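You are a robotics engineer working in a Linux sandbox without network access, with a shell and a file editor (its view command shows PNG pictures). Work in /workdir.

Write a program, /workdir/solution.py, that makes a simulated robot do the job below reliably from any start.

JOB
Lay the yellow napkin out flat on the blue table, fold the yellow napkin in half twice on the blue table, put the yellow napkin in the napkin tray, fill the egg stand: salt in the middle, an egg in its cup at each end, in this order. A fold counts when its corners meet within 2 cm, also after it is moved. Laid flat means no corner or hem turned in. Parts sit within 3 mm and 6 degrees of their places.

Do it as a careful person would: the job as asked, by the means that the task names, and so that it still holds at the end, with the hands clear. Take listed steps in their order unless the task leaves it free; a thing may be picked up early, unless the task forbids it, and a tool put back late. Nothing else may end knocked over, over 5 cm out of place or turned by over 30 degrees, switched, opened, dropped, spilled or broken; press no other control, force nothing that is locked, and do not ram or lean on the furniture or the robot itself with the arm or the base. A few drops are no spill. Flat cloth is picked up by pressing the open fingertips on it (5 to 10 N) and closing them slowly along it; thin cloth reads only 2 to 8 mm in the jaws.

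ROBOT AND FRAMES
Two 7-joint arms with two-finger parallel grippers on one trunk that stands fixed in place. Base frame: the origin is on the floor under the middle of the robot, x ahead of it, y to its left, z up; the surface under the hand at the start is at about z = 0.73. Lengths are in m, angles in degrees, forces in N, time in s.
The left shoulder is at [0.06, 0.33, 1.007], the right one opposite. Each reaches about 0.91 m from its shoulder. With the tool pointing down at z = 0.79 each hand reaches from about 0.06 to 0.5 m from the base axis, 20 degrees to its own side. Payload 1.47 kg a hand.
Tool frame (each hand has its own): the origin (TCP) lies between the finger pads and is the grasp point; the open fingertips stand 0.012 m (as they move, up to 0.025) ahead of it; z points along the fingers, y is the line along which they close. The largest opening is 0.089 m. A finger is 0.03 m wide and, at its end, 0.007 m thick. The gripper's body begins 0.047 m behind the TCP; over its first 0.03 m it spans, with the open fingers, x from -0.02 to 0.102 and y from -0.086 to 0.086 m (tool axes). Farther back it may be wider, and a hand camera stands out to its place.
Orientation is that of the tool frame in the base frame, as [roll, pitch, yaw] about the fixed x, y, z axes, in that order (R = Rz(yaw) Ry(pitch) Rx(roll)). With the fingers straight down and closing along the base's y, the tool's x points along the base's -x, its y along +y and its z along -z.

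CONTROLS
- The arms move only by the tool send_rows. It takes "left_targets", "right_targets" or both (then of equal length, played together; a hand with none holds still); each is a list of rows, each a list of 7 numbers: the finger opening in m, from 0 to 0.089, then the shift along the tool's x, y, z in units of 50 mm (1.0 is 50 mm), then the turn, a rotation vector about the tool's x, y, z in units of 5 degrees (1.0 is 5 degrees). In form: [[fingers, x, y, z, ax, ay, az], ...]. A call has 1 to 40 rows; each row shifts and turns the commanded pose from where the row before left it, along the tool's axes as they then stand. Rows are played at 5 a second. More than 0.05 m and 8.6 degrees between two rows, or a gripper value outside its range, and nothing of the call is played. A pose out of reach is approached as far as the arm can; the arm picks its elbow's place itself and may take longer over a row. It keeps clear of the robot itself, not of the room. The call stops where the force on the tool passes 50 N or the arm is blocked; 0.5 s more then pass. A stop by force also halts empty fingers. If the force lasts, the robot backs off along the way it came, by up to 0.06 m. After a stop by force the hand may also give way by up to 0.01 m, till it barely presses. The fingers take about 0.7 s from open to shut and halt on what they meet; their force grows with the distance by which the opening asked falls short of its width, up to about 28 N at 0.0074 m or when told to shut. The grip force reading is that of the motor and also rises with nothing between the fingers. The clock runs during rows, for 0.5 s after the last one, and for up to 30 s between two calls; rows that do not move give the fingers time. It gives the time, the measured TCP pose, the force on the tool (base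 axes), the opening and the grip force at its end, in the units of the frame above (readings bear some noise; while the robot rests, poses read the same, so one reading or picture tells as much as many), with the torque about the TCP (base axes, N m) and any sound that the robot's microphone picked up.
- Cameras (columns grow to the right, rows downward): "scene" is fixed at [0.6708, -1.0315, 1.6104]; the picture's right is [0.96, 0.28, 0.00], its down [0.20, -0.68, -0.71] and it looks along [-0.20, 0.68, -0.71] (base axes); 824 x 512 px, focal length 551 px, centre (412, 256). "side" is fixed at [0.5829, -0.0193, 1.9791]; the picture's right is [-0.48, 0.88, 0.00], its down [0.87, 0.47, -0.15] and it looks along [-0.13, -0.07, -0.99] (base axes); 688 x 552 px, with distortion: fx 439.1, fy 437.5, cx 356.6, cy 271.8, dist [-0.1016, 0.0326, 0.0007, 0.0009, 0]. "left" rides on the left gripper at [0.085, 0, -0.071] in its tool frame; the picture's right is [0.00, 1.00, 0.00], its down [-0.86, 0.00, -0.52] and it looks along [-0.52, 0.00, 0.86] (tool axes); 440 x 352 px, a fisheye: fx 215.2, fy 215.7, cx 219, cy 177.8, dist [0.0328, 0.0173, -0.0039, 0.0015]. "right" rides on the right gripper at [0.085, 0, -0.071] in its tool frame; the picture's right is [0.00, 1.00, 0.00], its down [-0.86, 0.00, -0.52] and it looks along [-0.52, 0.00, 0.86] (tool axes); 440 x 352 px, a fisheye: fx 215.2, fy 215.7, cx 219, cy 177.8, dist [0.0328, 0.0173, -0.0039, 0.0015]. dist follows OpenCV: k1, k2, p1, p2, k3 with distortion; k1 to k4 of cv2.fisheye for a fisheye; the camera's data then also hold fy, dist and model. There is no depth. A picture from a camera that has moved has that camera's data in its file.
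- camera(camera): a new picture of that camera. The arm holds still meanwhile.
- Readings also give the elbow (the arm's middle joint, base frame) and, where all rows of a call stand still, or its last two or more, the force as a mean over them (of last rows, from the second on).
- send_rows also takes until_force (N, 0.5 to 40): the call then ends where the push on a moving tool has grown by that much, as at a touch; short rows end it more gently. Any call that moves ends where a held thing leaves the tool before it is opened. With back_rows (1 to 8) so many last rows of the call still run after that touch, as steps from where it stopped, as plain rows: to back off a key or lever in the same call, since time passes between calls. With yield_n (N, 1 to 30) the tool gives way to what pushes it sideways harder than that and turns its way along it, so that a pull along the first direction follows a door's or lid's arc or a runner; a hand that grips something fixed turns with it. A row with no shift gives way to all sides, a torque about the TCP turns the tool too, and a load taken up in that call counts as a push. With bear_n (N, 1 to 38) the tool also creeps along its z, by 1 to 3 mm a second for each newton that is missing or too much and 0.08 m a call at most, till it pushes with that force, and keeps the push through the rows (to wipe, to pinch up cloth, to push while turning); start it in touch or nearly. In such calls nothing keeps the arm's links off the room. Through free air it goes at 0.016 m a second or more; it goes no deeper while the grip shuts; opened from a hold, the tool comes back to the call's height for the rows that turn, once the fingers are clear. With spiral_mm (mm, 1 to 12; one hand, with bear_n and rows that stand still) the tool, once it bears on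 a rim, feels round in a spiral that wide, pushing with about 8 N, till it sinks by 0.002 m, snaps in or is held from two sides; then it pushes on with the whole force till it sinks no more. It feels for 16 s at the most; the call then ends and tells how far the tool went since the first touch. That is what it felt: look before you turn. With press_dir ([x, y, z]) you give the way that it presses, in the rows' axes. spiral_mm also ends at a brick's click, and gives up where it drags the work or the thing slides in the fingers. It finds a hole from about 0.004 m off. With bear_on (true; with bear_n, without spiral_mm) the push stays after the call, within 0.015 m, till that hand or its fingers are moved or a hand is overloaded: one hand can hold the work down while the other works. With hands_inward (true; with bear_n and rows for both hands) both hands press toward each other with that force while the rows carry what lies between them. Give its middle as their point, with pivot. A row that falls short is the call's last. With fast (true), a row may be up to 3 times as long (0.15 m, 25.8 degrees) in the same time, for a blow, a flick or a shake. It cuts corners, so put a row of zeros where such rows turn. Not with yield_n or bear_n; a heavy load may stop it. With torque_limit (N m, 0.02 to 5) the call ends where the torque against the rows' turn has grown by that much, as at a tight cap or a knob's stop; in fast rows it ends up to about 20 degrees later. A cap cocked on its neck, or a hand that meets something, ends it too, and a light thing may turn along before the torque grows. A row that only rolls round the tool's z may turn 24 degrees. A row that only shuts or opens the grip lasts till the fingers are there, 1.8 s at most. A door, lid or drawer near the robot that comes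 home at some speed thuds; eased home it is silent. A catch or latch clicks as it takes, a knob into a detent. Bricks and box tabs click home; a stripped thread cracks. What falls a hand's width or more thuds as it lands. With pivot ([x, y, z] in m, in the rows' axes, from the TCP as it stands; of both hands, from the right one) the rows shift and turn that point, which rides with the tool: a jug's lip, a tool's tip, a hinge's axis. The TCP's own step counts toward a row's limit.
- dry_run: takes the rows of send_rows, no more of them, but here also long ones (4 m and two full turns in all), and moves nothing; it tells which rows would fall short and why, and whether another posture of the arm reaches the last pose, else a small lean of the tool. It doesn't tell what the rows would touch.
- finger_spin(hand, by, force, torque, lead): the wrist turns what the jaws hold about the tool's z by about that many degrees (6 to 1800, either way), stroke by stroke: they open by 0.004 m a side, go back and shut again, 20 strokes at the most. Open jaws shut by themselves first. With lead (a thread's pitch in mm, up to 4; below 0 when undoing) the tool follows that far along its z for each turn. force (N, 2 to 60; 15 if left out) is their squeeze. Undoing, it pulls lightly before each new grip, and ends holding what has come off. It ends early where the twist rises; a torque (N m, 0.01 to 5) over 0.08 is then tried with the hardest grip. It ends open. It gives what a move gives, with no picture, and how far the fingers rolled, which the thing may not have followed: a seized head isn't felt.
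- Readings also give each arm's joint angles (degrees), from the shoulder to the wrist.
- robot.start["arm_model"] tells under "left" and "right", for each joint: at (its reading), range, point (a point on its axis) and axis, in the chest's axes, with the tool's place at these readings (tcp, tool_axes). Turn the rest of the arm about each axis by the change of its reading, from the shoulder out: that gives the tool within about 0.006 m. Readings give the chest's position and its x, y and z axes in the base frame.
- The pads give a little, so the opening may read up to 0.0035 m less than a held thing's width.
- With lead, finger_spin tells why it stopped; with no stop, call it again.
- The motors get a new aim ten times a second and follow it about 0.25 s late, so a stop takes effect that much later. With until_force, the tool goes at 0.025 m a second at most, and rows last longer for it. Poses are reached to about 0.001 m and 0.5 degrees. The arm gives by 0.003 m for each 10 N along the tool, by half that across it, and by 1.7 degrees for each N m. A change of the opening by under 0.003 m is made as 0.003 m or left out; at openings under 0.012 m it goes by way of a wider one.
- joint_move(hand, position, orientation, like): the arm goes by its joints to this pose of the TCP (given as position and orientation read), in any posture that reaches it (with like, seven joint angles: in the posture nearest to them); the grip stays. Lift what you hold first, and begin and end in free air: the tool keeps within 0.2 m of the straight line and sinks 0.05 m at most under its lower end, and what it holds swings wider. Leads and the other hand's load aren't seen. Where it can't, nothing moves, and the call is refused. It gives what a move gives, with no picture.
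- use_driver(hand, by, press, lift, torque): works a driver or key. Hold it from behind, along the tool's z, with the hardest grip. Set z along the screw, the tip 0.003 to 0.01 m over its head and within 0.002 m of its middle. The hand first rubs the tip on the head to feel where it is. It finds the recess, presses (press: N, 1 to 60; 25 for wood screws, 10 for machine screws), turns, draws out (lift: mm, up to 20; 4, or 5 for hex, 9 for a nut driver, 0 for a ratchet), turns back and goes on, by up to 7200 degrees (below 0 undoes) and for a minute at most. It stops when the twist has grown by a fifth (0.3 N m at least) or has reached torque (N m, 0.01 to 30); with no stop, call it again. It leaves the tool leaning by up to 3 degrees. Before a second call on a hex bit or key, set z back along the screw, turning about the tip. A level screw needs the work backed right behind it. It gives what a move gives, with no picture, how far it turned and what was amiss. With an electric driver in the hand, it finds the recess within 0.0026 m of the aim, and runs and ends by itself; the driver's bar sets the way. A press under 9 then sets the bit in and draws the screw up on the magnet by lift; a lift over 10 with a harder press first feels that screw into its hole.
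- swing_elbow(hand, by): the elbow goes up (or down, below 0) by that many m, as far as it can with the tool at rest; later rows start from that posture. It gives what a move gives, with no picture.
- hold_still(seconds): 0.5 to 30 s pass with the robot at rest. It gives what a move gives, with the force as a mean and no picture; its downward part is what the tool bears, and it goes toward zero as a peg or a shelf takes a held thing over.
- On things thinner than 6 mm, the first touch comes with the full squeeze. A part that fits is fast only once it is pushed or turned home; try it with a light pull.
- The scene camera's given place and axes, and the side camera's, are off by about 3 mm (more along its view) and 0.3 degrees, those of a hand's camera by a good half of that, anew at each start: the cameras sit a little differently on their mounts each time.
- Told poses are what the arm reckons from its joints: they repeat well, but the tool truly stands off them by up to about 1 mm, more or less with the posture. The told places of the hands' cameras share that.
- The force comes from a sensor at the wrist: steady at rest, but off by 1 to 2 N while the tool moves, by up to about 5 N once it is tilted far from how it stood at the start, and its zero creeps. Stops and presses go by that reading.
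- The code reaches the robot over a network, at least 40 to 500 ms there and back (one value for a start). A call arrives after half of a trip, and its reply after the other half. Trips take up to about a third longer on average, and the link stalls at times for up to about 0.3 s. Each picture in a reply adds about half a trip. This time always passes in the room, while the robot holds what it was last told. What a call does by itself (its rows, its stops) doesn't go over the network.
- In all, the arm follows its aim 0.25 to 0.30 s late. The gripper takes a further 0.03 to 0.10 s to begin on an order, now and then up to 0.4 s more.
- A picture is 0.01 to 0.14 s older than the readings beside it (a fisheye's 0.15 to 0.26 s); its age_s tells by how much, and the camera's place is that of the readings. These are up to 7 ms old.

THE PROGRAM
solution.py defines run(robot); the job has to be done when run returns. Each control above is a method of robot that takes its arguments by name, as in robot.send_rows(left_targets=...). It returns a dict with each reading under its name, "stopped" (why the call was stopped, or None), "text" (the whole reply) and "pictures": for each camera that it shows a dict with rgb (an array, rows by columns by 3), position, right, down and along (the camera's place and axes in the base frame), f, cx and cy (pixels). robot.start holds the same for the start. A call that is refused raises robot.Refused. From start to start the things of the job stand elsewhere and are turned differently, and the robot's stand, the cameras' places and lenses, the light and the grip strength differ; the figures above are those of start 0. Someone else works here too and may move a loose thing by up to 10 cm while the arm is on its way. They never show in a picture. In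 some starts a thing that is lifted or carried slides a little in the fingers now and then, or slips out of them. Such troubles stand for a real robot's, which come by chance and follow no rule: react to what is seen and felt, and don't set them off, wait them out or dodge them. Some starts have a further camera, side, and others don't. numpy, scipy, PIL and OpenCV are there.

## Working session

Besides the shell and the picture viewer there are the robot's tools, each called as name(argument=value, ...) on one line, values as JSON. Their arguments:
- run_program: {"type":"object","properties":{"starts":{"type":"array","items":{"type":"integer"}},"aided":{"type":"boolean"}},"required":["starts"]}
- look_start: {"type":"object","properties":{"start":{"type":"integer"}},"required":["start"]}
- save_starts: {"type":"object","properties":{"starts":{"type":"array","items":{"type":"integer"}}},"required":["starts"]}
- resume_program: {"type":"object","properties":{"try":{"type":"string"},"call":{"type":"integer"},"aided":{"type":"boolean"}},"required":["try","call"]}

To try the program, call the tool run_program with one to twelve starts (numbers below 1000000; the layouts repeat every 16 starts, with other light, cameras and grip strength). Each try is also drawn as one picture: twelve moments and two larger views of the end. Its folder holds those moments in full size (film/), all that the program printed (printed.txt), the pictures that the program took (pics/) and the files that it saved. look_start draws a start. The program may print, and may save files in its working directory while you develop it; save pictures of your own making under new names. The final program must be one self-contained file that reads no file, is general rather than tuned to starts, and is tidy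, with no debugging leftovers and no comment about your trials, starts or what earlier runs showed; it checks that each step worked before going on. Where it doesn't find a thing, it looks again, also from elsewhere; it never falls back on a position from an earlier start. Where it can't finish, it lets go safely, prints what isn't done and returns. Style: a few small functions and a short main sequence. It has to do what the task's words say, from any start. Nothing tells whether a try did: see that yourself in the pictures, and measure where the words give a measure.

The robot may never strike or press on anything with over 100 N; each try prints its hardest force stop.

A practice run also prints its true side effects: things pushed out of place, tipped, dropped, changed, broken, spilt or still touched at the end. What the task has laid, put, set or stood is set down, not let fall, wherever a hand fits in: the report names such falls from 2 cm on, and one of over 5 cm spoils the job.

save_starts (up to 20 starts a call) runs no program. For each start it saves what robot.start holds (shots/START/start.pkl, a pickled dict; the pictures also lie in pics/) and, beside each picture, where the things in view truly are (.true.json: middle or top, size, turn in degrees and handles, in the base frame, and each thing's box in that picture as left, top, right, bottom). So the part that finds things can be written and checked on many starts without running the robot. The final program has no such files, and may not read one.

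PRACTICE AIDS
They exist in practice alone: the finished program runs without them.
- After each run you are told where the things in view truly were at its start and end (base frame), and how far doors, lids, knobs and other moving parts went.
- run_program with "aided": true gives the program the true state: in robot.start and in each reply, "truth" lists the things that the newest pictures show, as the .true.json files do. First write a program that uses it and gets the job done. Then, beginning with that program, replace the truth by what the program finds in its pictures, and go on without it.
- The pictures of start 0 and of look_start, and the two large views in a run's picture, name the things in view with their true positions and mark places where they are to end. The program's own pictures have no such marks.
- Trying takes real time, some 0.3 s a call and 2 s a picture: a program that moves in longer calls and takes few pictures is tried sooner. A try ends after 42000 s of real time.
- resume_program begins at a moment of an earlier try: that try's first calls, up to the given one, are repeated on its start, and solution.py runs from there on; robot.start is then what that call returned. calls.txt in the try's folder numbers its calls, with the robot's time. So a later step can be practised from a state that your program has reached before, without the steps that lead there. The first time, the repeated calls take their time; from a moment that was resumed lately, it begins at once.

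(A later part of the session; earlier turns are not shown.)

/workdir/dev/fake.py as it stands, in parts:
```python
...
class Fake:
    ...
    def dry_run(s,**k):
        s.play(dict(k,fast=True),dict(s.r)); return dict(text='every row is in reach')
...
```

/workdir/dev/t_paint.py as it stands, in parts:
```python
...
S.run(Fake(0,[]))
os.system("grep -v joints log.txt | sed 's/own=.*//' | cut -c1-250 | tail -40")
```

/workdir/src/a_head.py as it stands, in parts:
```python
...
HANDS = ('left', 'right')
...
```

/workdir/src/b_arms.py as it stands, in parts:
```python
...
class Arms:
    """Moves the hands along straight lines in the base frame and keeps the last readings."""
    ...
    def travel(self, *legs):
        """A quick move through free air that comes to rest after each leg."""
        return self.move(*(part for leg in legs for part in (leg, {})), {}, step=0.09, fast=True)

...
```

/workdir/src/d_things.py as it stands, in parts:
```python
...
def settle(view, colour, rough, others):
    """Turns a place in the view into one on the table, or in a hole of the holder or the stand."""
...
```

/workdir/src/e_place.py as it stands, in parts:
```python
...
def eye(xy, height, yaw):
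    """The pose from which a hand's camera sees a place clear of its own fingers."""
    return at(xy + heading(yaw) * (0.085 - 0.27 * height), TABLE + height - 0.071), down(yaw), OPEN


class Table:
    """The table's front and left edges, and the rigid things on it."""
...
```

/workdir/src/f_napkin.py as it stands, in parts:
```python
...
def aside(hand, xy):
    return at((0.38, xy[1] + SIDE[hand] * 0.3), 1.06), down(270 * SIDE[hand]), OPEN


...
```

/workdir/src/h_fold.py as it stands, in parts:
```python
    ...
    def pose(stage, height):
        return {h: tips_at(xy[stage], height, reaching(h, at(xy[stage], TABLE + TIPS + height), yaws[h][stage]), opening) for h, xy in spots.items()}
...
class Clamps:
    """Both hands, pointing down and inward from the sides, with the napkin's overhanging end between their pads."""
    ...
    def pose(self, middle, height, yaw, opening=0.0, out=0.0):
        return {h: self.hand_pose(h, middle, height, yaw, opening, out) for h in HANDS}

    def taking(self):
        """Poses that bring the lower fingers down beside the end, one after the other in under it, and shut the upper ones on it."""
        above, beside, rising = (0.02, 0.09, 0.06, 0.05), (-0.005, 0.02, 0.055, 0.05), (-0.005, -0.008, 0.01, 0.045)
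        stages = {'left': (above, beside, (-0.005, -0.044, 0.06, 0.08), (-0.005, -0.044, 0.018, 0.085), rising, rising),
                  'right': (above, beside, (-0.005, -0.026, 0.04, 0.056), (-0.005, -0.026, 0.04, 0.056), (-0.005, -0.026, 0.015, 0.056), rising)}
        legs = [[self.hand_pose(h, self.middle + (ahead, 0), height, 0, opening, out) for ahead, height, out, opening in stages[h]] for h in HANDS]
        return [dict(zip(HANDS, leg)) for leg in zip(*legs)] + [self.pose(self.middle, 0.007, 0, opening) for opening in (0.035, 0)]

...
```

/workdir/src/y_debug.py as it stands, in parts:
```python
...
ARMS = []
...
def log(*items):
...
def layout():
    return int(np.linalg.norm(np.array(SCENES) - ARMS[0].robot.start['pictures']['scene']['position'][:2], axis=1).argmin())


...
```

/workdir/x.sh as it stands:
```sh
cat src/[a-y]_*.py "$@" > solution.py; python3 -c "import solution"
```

```bash
cd /workdir && ls runs/054_start115/pics | grep scene.png | sed -n 8,26p | tr '\n' ' '; grep -n -E "^[0-9]+ 2(19|2[0-9]|3[0-3])\.[0-9] " runs/054_start115/calls.txt | cut -d: -f2 | tr '\n' ';'; echo; grep -n -E "^[0-9]+ 30[5-9]\.[0-9] |^[0-9]+ 3[12][0-9]\.[0-9] " runs/054_start117/calls.txt | cut -d: -f2 | grep -v camera | tr '\n' ';'; for s in 120 114 122; do echo; echo "=== $s"; grep -E "above|beside|under|leg3|leg5|STOP|SHORT|CANNOT" runs/055_start$s/log.txt | cut -c1-130 | sed 's/, /,/g; s/POSTURE //'; done
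```

```text
114_scene.png 118_scene.png 123_scene.png 132_scene.png 135_scene.png 144_scene.png 147_scene.png 149_scene.png 154_scene.png 159_scene.png 161_scene.png 166_scene.png 170_scene.png 172_scene.png 179_scene.png 184_scene.png 188_scene.png 192_scene.png 197_scene.png 122 219.2 s send_rows;123 219.4 s camera;124 219.9 s camera;125 220.3 s dry_run;126 220.5 s camera;127 222.7 s send_rows;128 222.9 s camera;129 224.7 s send_rows;130 229.9 s send_rows;131 230.1 s camera;132 231.3 s send_rows;133 233.8 s send_rows;
185 305.4 s send_rows;188 305.9 s dry_run;190 308.4 s send_rows;192 310.7 s send_rows;193 316.3 s send_rows;194 320.3 s send_rows;196 321.6 s send_rows;199 325.5 s send_rows;201 327.6 s send_rows;205 328.9 s send_rows;
=== 120
  17.9 above [54,-19,-18,163,70,34,-20] [53,-33,-34,170,32,36,-1] [0.045,0.377,1.301] [0.009,-0.446,1.277]
  19.8 beside [58,-3,-21,168,115,43,-73] [42,-18,-5,174,89,26,-47] [0.093,0.313,1.302] [0.035,-0.359,1.302
  22.5 under [66,16,-12,152,132,35,-73] [44,1,-3,166,113,28,-69] [0.123,0.217,1.275] [0.104,-0.293,1.299] 
  29.8 leg3 [47,-38,-12,148,50,50,11] [28,-40,-4,141,33,71,18] [-0.028,0.439,1.27] [-0.069,-0.404,1.265] [
  33.1 leg5 [52,-17,-22,157,69,61,1] [30,-18,-11,152,44,76,10] [0.05,0.375,1.301] [0.027,-0.36,1.301] [0.2
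  46.6 above [68,-21,-31,164,65,30,-17] [36,-29,-16,169,45,42,-10] [0.061,0.399,1.297] [-0.01,-0.399,1.288
  50.6 beside [52,-3,-15,167,115,44,-73] [38,-17,-1,174,89,27,-46] [0.093,0.31,1.302] [0.031,-0.354,1.302]
  53.2 under [60,15,-6,152,132,34,-74] [40,1,1,166,113,28,-70] [0.129,0.222,1.276] [0.105,-0.292,1.299] [0
  60.8 leg3 [41,-38,-7,148,53,52,10] [24,-40,-1,140,35,72,16] [-0.039,0.426,1.271] [-0.072,-0.391,1.266] [
  64.1 leg5 [46,-17,-17,157,70,63,1] [26,-18,-7,151,46,77,9] [0.044,0.369,1.302] [0.026,-0.353,1.302] [0.2

=== 114
  11.9 above [105,-29,-73,158,40,20,-3] [78,-41,-70,163,-3,33,19] [0.141,0.44,1.271] [0.071,-0.513,1.241] 
  13.4 beside [122,-64,-99,167,37,-18,-30] [91,-35,-87,175,-3,5,8] [0.247,0.528,1.128] [0.116,-0.495,1.248
  16.2 under [153,-68,-110,153,39,-33,-25] [121,-38,-112,171,2,-10,2] [0.33,0.414,1.101] [0.204,-0.474,1.2
  23.9 leg3 [80,-38,-41,142,28,38,24] [76,-47,-43,136,0,62,40] [0.07,0.481,1.263] [0.05,-0.523,1.234] [0.3
  27.4 leg5 [105,-28,-75,149,51,46,12] [92,-37,-73,146,15,63,32] [0.142,0.439,1.272] [0.117,-0.494,1.249] 
  42.4 above [106,-32,-75,158,32,17,3] [79,-45,-74,162,-11,34,24] [0.149,0.453,1.263] [0.074,-0.532,1.226]
  47.3 beside [100,9,-67,160,110,52,-66] [42,-10,-16,167,79,28,-48] [0.096,0.255,1.293] [0.068,-0.342,1.30
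  50.6 under [102,30,-52,148,124,51,-56] [44,5,-14,161,100,32,-66] [0.063,0.149,1.244] [0.124,-0.285,1.294
  58.4 leg3 [73,-34,-36,141,38,42,17] [32,-32,-12,135,30,70,14] [0.052,0.46,1.275] [-0.027,-0.397,1.283] [
  62.7 leg5 [86,-22,-53,154,63,51,6] [33,-17,-16,150,42,77,10] [0.096,0.412,1.291] [0.038,-0.362,1.302] [0

=== 122
  19.2 above [46,12,-2,130,76,36,-16] [14,-8,-26,148,35,60,-31] [0.14,0.248,1.282] [0.073,-0.35,1.304] [0.
  20.4 beside [45,20,2,135,115,36,-61] [16,-4,-26,159,51,44,-54] [0.163,0.224,1.265] [0.093,-0.344,1.302] 
  23.2 under [54,35,3,118,114,22,-53] [19,8,-22,157,69,41,-66] [0.181,0.159,1.218] [0.15,-0.32,1.291] [0.3
  31.1 leg3 [42,-2,1,118,61,45,8] [18,-24,-21,125,27,84,-4] [0.09,0.302,1.302] [-0.003,-0.369,1.295] [0.40
  34.7 leg5 [39,13,1,124,79,61,6] [16,-1,-24,132,30,92,-6] [0.151,0.255,1.28] [0.108,-0.338,1.301] [0.336,
  48.3 above [50,13,-5,130,76,36,-16] [22,-8,-34,148,33,59,-30] [0.138,0.245,1.282] [0.073,-0.356,1.303] [
  51.8 beside [48,20,-2,135,116,38,-61] [25,-4,-34,160,51,43,-53] [0.159,0.22,1.265] [0.092,-0.348,1.302] 
  54.5 under [57,35,0,119,114,24,-51] [27,9,-30,157,70,43,-68] [0.174,0.154,1.219] [0.153,-0.312,1.289] [0
  62.2 leg3 [45,-2,-2,118,61,45,7] [26,-25,-27,126,24,82,-1] [0.09,0.303,1.302] [-0.004,-0.388,1.292] [0.4
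  65.9 leg5 [44,9,-1,130,82,59,5] [24,-8,-31,140,27,90,-4] [0.13,0.263,1.288] [0.072,-0.354,1.303] [0.3,-
```

```bash
cd /workdir && cat > exp/e56.py <<'E'


def posture(arms, tag):
    log('POSTURE', tag, *(np.round(arms.state[h + '_joint angles']).astype(int) for h in HANDS), *(np.round(arms.state[h + '_elbow'], 3) for h in HANDS))


def fine(arms, bar):
    above, beside, below, under, *rising, raised, shut = bar.taking()
    rows, _ = arms.rows([above, {**beside, 'step': 0.03}, below, under, *rising, raised, {**bar.pose(bar.middle + (0.008, 0), 0.045, 0)}, {**bar.pose(bar.middle + (0.024, 0), 0.13, 0), 'step': 0.04}], 0.012, 8)
    text = arms.robot.dry_run(**{h + '_targets': r[:40] for h, r in rows.items()})['text']
    if 'fall short' not in text:
        return 'ok'
    import re
    m = re.search(r'(left|right)[^\n]*?row (\d+): (?:the )?([^;]*)', text)
    return f'{m.group(1)[0]}{m.group(2)}/{len(rows["left"])}{m.group(3).split()[-1][:4]}' if m else text[:150]


def run(robot):
    arms = Arms(robot)
    ARMS.append(arms)
    try:
        table = Table(arms)
        front = round((table.front - 0.02) / 0.05) * 0.05 + 0.02
        y0 = {0: -0.197, 5: -0.036, 8: -0.043, 3: -0.189}[layout()]
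        xy = np.array([front + 0.19, y0])
        for variant in (0.0, 0.3, -0.06):
            if variant >= 0:
                arms.settle({'right': eye(xy, 0.42, -270), 'left': aside('left', (0, min(xy[1], table.left - 0.4)))})
                arms.travel(Clamps(front, y0 + np.array([0.08, -0.08]), (48, 55)).taking()[0])
            for h in HANDS:
                if variant or h == 'left':
                    arms.state.update(robot.swing_elbow(hand=h, by=variant if h == 'right' else 0.3))
            posture(arms, variant)
            for dy in (-0.03, 0, 0.03):
                out = []
                for pitch in (42, 48, 55, 62, 70):
                    res = []
                    for back in (0, 0.008, 0.016):
                        res.append(fine(arms, Clamps(front - back, y0 + dy + np.array([0.08, -0.08]), (48, pitch))))
                        if res[-1] != 'ok':
                            break
                    out.append(f'{pitch}:' + ','.join(res))
                log('dy', dy, *out)
    except Exception:
        import traceback
        log(*traceback.format_exc().split('\n')[-6:])
E
sh x.sh exp/e56.py
```

```text
(no output)
```

run_program(starts=[112,117], aided=true)

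```text
start 112: the program ran to its end; ended at 6 s after 5 calls; force stops 0; side effects: none; picture: runs/056_start112/film.png
truly, at the start (base frame, m): yellow napkin middle [0.49, -0.239, 0.754], its own corners [[0.557, -0.243, 0.731], [0.499, -0.328, 0.733], [0.45, -0.306, 0.731], [0.51, -0.154, 0.731]], 19% lying open; blue table top [0.551, -0.215, 0.73], turned -90.0 degrees; tray top [0.43, -0.536, 0.736], turned -84.0 degrees; egg cup middle [0.474, 0.206, 0.753], turned -118.0 degrees; boiled egg middle [0.346, 0.148, 0.762], turned -98.0 degrees; egg cup middle [0.442, -0.053, 0.753], turned 177.0 degrees; boiled egg middle [0.454, 0.088, 0.758], turned -89.0 degrees; salt shaker middle [0.361, -0.059, 0.76], turned 162.0 degrees; pulp egg holder middle [0.341, 0.111, 0.74], turned -98.0 degrees; egg stand middle [0.565, 0.12, 0.74], turned -90.0 degrees; napkin tray middle [0.43, -0.536, 0.744], turned -84.0 degrees; radio tuning knob middle [0.599, 0.531, 0.956], turned to 0.0 degrees (shut 0.0, open 270.0)
truly, at the end (base frame, m): yellow napkin middle [0.49, -0.239, 0.754], its own corners [[0.557, -0.243, 0.731], [0.499, -0.328, 0.733], [0.45, -0.306, 0.731], [0.51, -0.154, 0.731]], 19% lying open; blue table top [0.551, -0.215, 0.73], turned -90.0 degrees; tray top [0.43, -0.536, 0.736], turned -84.0 degrees; egg cup middle [0.474, 0.206, 0.753], turned -118.0 degrees; boiled egg middle [0.346, 0.148, 0.762], turned -98.0 degrees; egg cup middle [0.442, -0.053, 0.753], turned 177.0 degrees; boiled egg middle [0.454, 0.088, 0.758], turned -89.0 degrees; salt shaker middle [0.361, -0.059, 0.76], turned 162.0 degrees; pulp egg holder middle [0.341, 0.111, 0.74], turned -98.0 degrees; napkin tray middle [0.43, -0.536, 0.744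], turned -84.0 degrees; egg stand middle [0.565, 0.12, 0.74], turned -90.0 degrees; terrace window handle middle [0.774, -0.528, 1.349], turned to 0.0 degrees (shut 0.0, open 90.0)
truly, parts that move: radio tuning knob turns from 0 (shut) to 270 (open) degrees: 0 at the start, 0 to 0 on the way, 0 at the end; radio volume knob turns from 0 (shut) to 270 (open) degrees: 0 at the start, 0 to 0 on the way, 0 at the end; terrace window handle turns from 0 (shut) to 90 (open) degrees: 0 at the start, 0 to 0 on the way, 0 at the end

start 117: the program ran to its end; ended at 31 s after 149 calls; force stops 0; side effects: none; picture: runs/056_start117/film.png
truly, at the start (base frame, m): yellow napkin middle [0.441, -0.096, 0.751], its own corners [[0.516, -0.093, 0.731], [0.486, -0.186, 0.731], [0.426, -0.164, 0.731], [0.433, 0.031, 0.731]], 21% lying open; blue table top [0.551, -0.115, 0.73], turned -90.0 degrees; tray top [0.452, -0.367, 0.736], turned -117.0 degrees; egg cup middle [0.428, 0.334, 0.753], turned -98.0 degrees; boiled egg middle [0.327, 0.326, 0.758], turned 25.0 degrees; egg cup middle [0.352, 0.102, 0.753], turned 173.0 degrees; boiled egg middle [0.328, 0.242, 0.75], turned -71.0 degrees; salt shaker middle [0.49, 0.053, 0.76], turned 147.0 degrees; pulp egg holder middle [0.419, 0.221, 0.74], turned -97.0 degrees; egg stand middle [0.565, 0.22, 0.74], turned -90.0 degrees; napkin tray middle [0.452, -0.367, 0.744], turned -117.0 degrees
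truly, at the end (base frame, m): yellow napkin middle [0.441, -0.096, 0.751], its own corners [[0.516, -0.093, 0.731], [0.486, -0.186, 0.731], [0.426, -0.164, 0.731], [0.433, 0.031, 0.731]], 21% lying open; blue table top [0.551, -0.115, 0.73], turned -90.0 degrees; tray top [0.452, -0.367, 0.736], turned -117.0 degrees; egg cup middle [0.428, 0.334, 0.753], turned -98.0 degrees; boiled egg middle [0.327, 0.326, 0.758], turned 25.0 degrees; egg cup middle [0.352, 0.102, 0.753], turned 173.0 degrees; boiled egg middle [0.328, 0.242, 0.75], turned -71.0 degrees; salt shaker middle [0.49, 0.053, 0.76], turned 147.0 degrees; pulp egg holder middle [0.419, 0.221, 0.74], turned -97.0 degrees; napkin tray middle [0.452, -0.367, 0.744], turned -117.0 degrees; egg stand middle [0.565, 0.22, 0.74], turned -90.0 degrees
truly, parts that move: terrace window handle turns from 0 (shut) to 90 (open) degrees: 0 at the start, 0 to 0 on the way, 0 at the end; radio tuning knob turns from 0 (shut) to 270 (open) degrees: 0 at the start, 0 to 0 on the way, 0 at the end
```

```bash
cd /workdir; for s in 112 117; do echo "=== $s"; cut -c1-260 runs/056_start$s/log.txt | sed 's/, /,/g; s/POSTURE //'; done
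```

```text
=== 112
   4.0 Traceback (most recent call last):   File "solution.py",line 1940,in run     y0 = {0: -0.197,5: -0.036,8: -0.043,3: -0.189}[layout()]          ~~~~~~~~~~~~~~~~~~~~~~~~~~~~~~~~~~~~~~~~~~~~^^^^^^^^^^ KeyError: 13 
=== 117
  11.1 0.000 [38,-18,-2,163,74,38,-22] [52,-34,-34,171,31,36,0] [0.031,0.355,1.302] [0.006,-0.447,1.275]
  11.1 dy -0.030 42:ok,ok,r7/30body 48:ok,ok,r7/30body 55:ok,ok,ok 62:ok,ok,ok 70:ok,ok,ok
  11.1 dy 0 42:ok,ok,r6/29body 48:ok,ok,ok 55:ok,ok,ok 62:ok,ok,ok 70:ok,ok,ok
  11.1 dy 0.030 42:ok,ok,ok 48:ok,ok,ok 55:ok,ok,ok 62:ok,ok,ok 70:ok,ok,ok
  21.0 0.300 [31,-17,5,162,75,41,-23] [26,-28,-6,168,49,46,-14] [0.026,0.345,1.302] [-0.019,-0.375,1.29]
  21.0 dy -0.030 42:ok,ok,r7/30body 48:ok,ok,r7/30body 55:ok,ok,ok 62:ok,ok,ok 70:ok,ok,ok
  21.0 dy 0 42:ok,ok,r6/29body 48:ok,ok,ok 55:ok,ok,ok 62:ok,ok,ok 70:ok,ok,ok
  21.0 dy 0.030 42:ok,ok,ok 48:ok,ok,ok 55:ok,ok,ok 62:ok,ok,ok 70:ok,ok,ok
  27.4 -0.060 [31,-17,5,162,75,41,-23] [68,-45,-59,172,-2,33,22] [0.026,0.345,1.302] [0.031,-0.522,1.232]
  27.4 dy -0.030 42:ok,ok,r7/30body 48:ok,ok,r7/30body 55:ok,ok,ok 62:ok,ok,ok 70:ok,ok,ok
  27.4 dy 0 42:ok,ok,r6/29body 48:ok,ok,ok 55:ok,ok,ok 62:ok,ok,ok 70:ok,ok,ok
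  27.4 dy 0.030 42:ok,ok,ok 48:ok,ok,ok 55:ok,ok,ok 62:ok,ok,ok 70:ok,ok,ok
```

```bash
cd /workdir; ls; wc -l src/*; cat build.sh x.sh
```

```text
bak
build.sh
dev
exp
mont.py
pics
plot_layouts.py
runs
shots
solution.py
src
start0
v
x.sh
    51 src/a_head.py
   133 src/b_arms.py
   101 src/c_vision.py
   215 src/d_things.py
   364 src/e_place.py
   176 src/f_napkin.py
   294 src/g_cloth.py
   430 src/h_fold.py
   152 src/y_debug.py
    40 src/z_main.py
  1956 total
cd /workdir; cat src/[a-z]_*.py > solution.py; python3 -c "import solution"
cat src/[a-y]_*.py "$@" > solution.py; python3 -c "import solution"
```

```bash
cd /workdir; cat src/a_head.py src/b_arms.py
```

```text
"""Lays out, folds and stows the napkin, then fills the egg stand."""
import collections
import contextlib
import itertools

import cv2
import numpy as np
from scipy import ndimage, optimize, spatial, stats
from scipy.spatial.transform import Rotation

HANDS = ('left', 'right')
SIDE = {'left': 1, 'right': -1}
TABLE = 0.73
OPEN = 0.089
TIPS = 0.026            # from the TCP to the tips of nearly shut fingers
CLOTH = 0.33            # the napkin's side
UP = np.array([0.0, 0.0, 1.0])


class Failed(Exception):
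    """A step that cannot be finished."""


def unit(v):
    return np.asarray(v, float) / max(np.linalg.norm(v), 1e-9)


def heading(degrees):
    return np.array([np.cos(np.radians(degrees)), np.sin(np.radians(degrees))])


def bearing(v):
    return np.degrees(np.arctan2(v[1], v[0]))


def wrapped(degrees):
    return (degrees + 180) % 360 - 180


def at(xy, z):
    return np.array([xy[0], xy[1], z])


def best(choices):
    """The (merit, choice) pair with the most merit."""
    return max(choices, key=lambda pair: pair[0])


def turn(axis, degrees):
    return Rotation.from_rotvec(unit(axis) * np.radians(degrees)).as_matrix()


# ---------------------------------------------------------------- arms

def down(yaw):
    """Fingers down; at yaw 0 they close along y and the camera is on the robot's side."""
    return turn(UP, yaw) @ np.diag([-1.0, 1.0, -1.0])


def from_shoulder(hand, p):
    return np.asarray(p) - [0.06, 0.33 * SIDE[hand], 1.007]


def in_reach(hand, p, axes):
    pointing = axes[..., 2]
    v = from_shoulder(hand, p) - 0.247 * pointing
    return np.hypot((v * pointing).sum(-1), np.linalg.norm(np.cross(v, pointing), axis=-1) - 0.076) < 0.622


def reaching(hand, p, yaw):
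    """Fingers down, and leaning outward no more than the reach demands."""
    v = from_shoulder(hand, p)
    choices = Rotation.from_rotvec(np.outer(np.radians(range(0, 80, 2)), unit([v[1], -v[0], 0]))).as_matrix() @ down(yaw)
    return choices[np.argmax(np.r_[in_reach(hand, p, choices)[:-1], True])]


def wrist_allows(hand, xy, yaw):
    """Whether the wrist's last joint keeps off its ends with the hand at this place and yaw."""
    return abs(SIDE[hand] * (yaw - bearing(from_shoulder(hand, at(xy, 0)))) - 180) < 173


def pack(hand, p, axes, opening):
    """A pose as numbers to interpolate: position, lean (a rotation vector), the wrist's yaw, opening."""
    axis = np.cross(-UP, axes[:, 2])
    lean = unit(axis) * np.arctan2(np.linalg.norm(axis), -axes[2, 2])
    yaw = bearing(-(Rotation.from_rotvec(-lean).as_matrix() @ axes)[:, 0])
    return np.r_[p, lean, np.radians(SIDE[hand] * ((SIDE[hand] * yaw + 20) % 360 - 20)), opening]


def unpack(v):
    return v[:3], Rotation.from_rotvec(v[3:6]).as_matrix() @ down(np.degrees(v[6])), v[7]


def hand_points(p, axes, opening):
    """Points on the fingers, body and camera of a hand in this pose."""
    fingers = [(x, side * (opening / 2 + out), z) for x in (-0.015, 0, 0.015) for side in (-1, 1)
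               for out, z in ((0.007, TIPS), (0.015, 0), (0.03, -0.025), (0.042, -0.047))]
    body = [(x, y, z) for x in (-0.035, 0, 0.035) for y in np.linspace(-0.06, 0.06, 5) for z in (-0.085, -0.115)]
    camera = [(x, y, z) for x, z in ((0.07, -0.06), (0.102, -0.047), (0.11, -0.085)) for y in (-0.025, 0, 0.025)]
    return p + np.array(fingers + body + camera) @ axes.T


class Arms:
    """Moves the hands along straight lines in the base frame and keeps the last readings."""

    def __init__(self, robot):
        self.robot = robot
        self.state = dict(robot.start)
        self.grip = {h: min(OPEN, self.state[h + '_width']) for h in HANDS}
        self.lens_offset = {h: np.zeros(3) for h in HANDS}
        self.hue = {}

    def position(self, hand):
        return np.array(self.state[hand + '_position'], float)

    def axes(self, hand):
        return Rotation.from_euler('xyz', self.state[hand + '_orientation'], degrees=True).as_matrix()

    def width(self, hand):
        return self.state[hand + '_width']

    def picture(self, hand):
        self.state.update(self.robot.camera(camera=hand))
        pic = self.state['pictures'][hand]
        return dict(pic, position=pic['position'] + self.axes(hand) @ self.lens_offset[hand],
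                    hue=self.hue.setdefault(hand, table_hue(pic)))

    def rows(self, legs, step, swing):
        now = {h: (self.position(h), self.axes(h), self.grip[h]) for h in HANDS if any(h in leg for leg in legs)}
        rows = {h: [] for h in now}
        for leg in legs:
            goal = {h: tuple(old if new is None else new for old, new in
                             itertools.zip_longest(now[h], leg.get(h, ()))) for h in now}
            ends = {h: (pack(h, *now[h]), pack(h, *goal[h])) for h in now}
            count = max([leg.get('rows', 1)] + [int(np.ceil(max(
                np.linalg.norm((b - a)[:3]) / leg.get('step', step),
                np.degrees(np.hypot(np.linalg.norm((b - a)[3:6]) * 1.3, (b - a)[6] * 1.05)) / swing))) for a, b in ends.values()])
            for h, (a, b) in ends.items():
                for p, axes, opening in map(unpack, np.linspace(a, b, count + 1)[1:]):
                    last_p, last_axes, _ = now[h]
                    twist = Rotation.from_matrix(last_axes.T @ axes).as_rotvec(degrees=True)
                    rows[h].append(np.r_[np.clip(opening, 0, OPEN), last_axes.T @ (p - last_p) / 0.05, twist / 5].tolist())
                    now[h] = (p, axes, opening)
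        return rows, {h: pose[0] for h, pose in now.items()}

    def move(self, *legs, step=0.048, **options):
        """Each leg maps hands to (position, axes, opening); None keeps a value. Returns what cut the move short."""
        rows, goals = self.rows(legs, step, 22 if options.get('fast') else 8)
        for i in range(0, len(next(iter(rows.values()))), 40):
            part = {h: r[i:i + 40] for h, r in rows.items()}
            self.state.update(self.robot.send_rows(**{h + '_targets': r for h, r in part.items()}, **options))
            if self.state['stopped']:
                log('STOP', self.state['stopped'])
                return self.state['stopped']
            self.grip.update({h: r[-1][0] for h, r in part.items()})
        if any(np.linalg.norm(self.position(h) - goal) > 0.015 for h, goal in goals.items()):
            log('SHORT', {h: np.round(self.position(h) - goal, 3).tolist() for h, goal in goals.items()}, repr([l for l in self.state['text'].split('\n') if 'short' in l]))
            return 'out of reach'

    def travel(self, *legs):
        """A quick move through free air that comes to rest after each leg."""
        return self.move(*(part for leg in legs for part in (leg, {})), {}, step=0.09, fast=True)

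    def can(self, *legs):
        rows, _ = self.rows(legs, 0.09, 22)
        text = self.robot.dry_run(**{h + '_targets': r[:40] for h, r in rows.items()})['text']
        if 'fall short' in text:
            log('CANNOT', text)
        return 'fall short' not in text

    def settle(self, poses):
        """Takes empty hands to these poses high over the table, by the joints if an arm has wound itself up."""
        self.travel(poses)
        for hand in [*poses] * 2:
            p, axes, _ = poses[hand]
            inward = -SIDE[hand] * bearing(from_shoulder(hand, p))
            like = [inward, 0, 0, 110, 0, 70, inward - 180 + SIDE[hand] * np.degrees(pack(hand, p, axes, 0)[6])]
            strain = np.abs(np.subtract(self.state[hand + '_joint angles'], like))[[0, 2, 3, 6]].max()
            if strain > 85 or np.linalg.norm(self.position(hand) - p) > 0.015:
                log('WOUND', hand, np.round(self.state[hand + '_joint angles']), np.round(like), self.position(hand) - p)
                with contextlib.suppress(self.robot.Refused):
                    angles = Rotation.from_matrix(axes).as_euler('xyz', degrees=True)
                    self.state.update(self.robot.joint_move(hand=hand, position=list(p), orientation=list(angles), like=like))
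                    log('UNWOUND', hand, np.round(self.state[hand + '_joint angles']))
```

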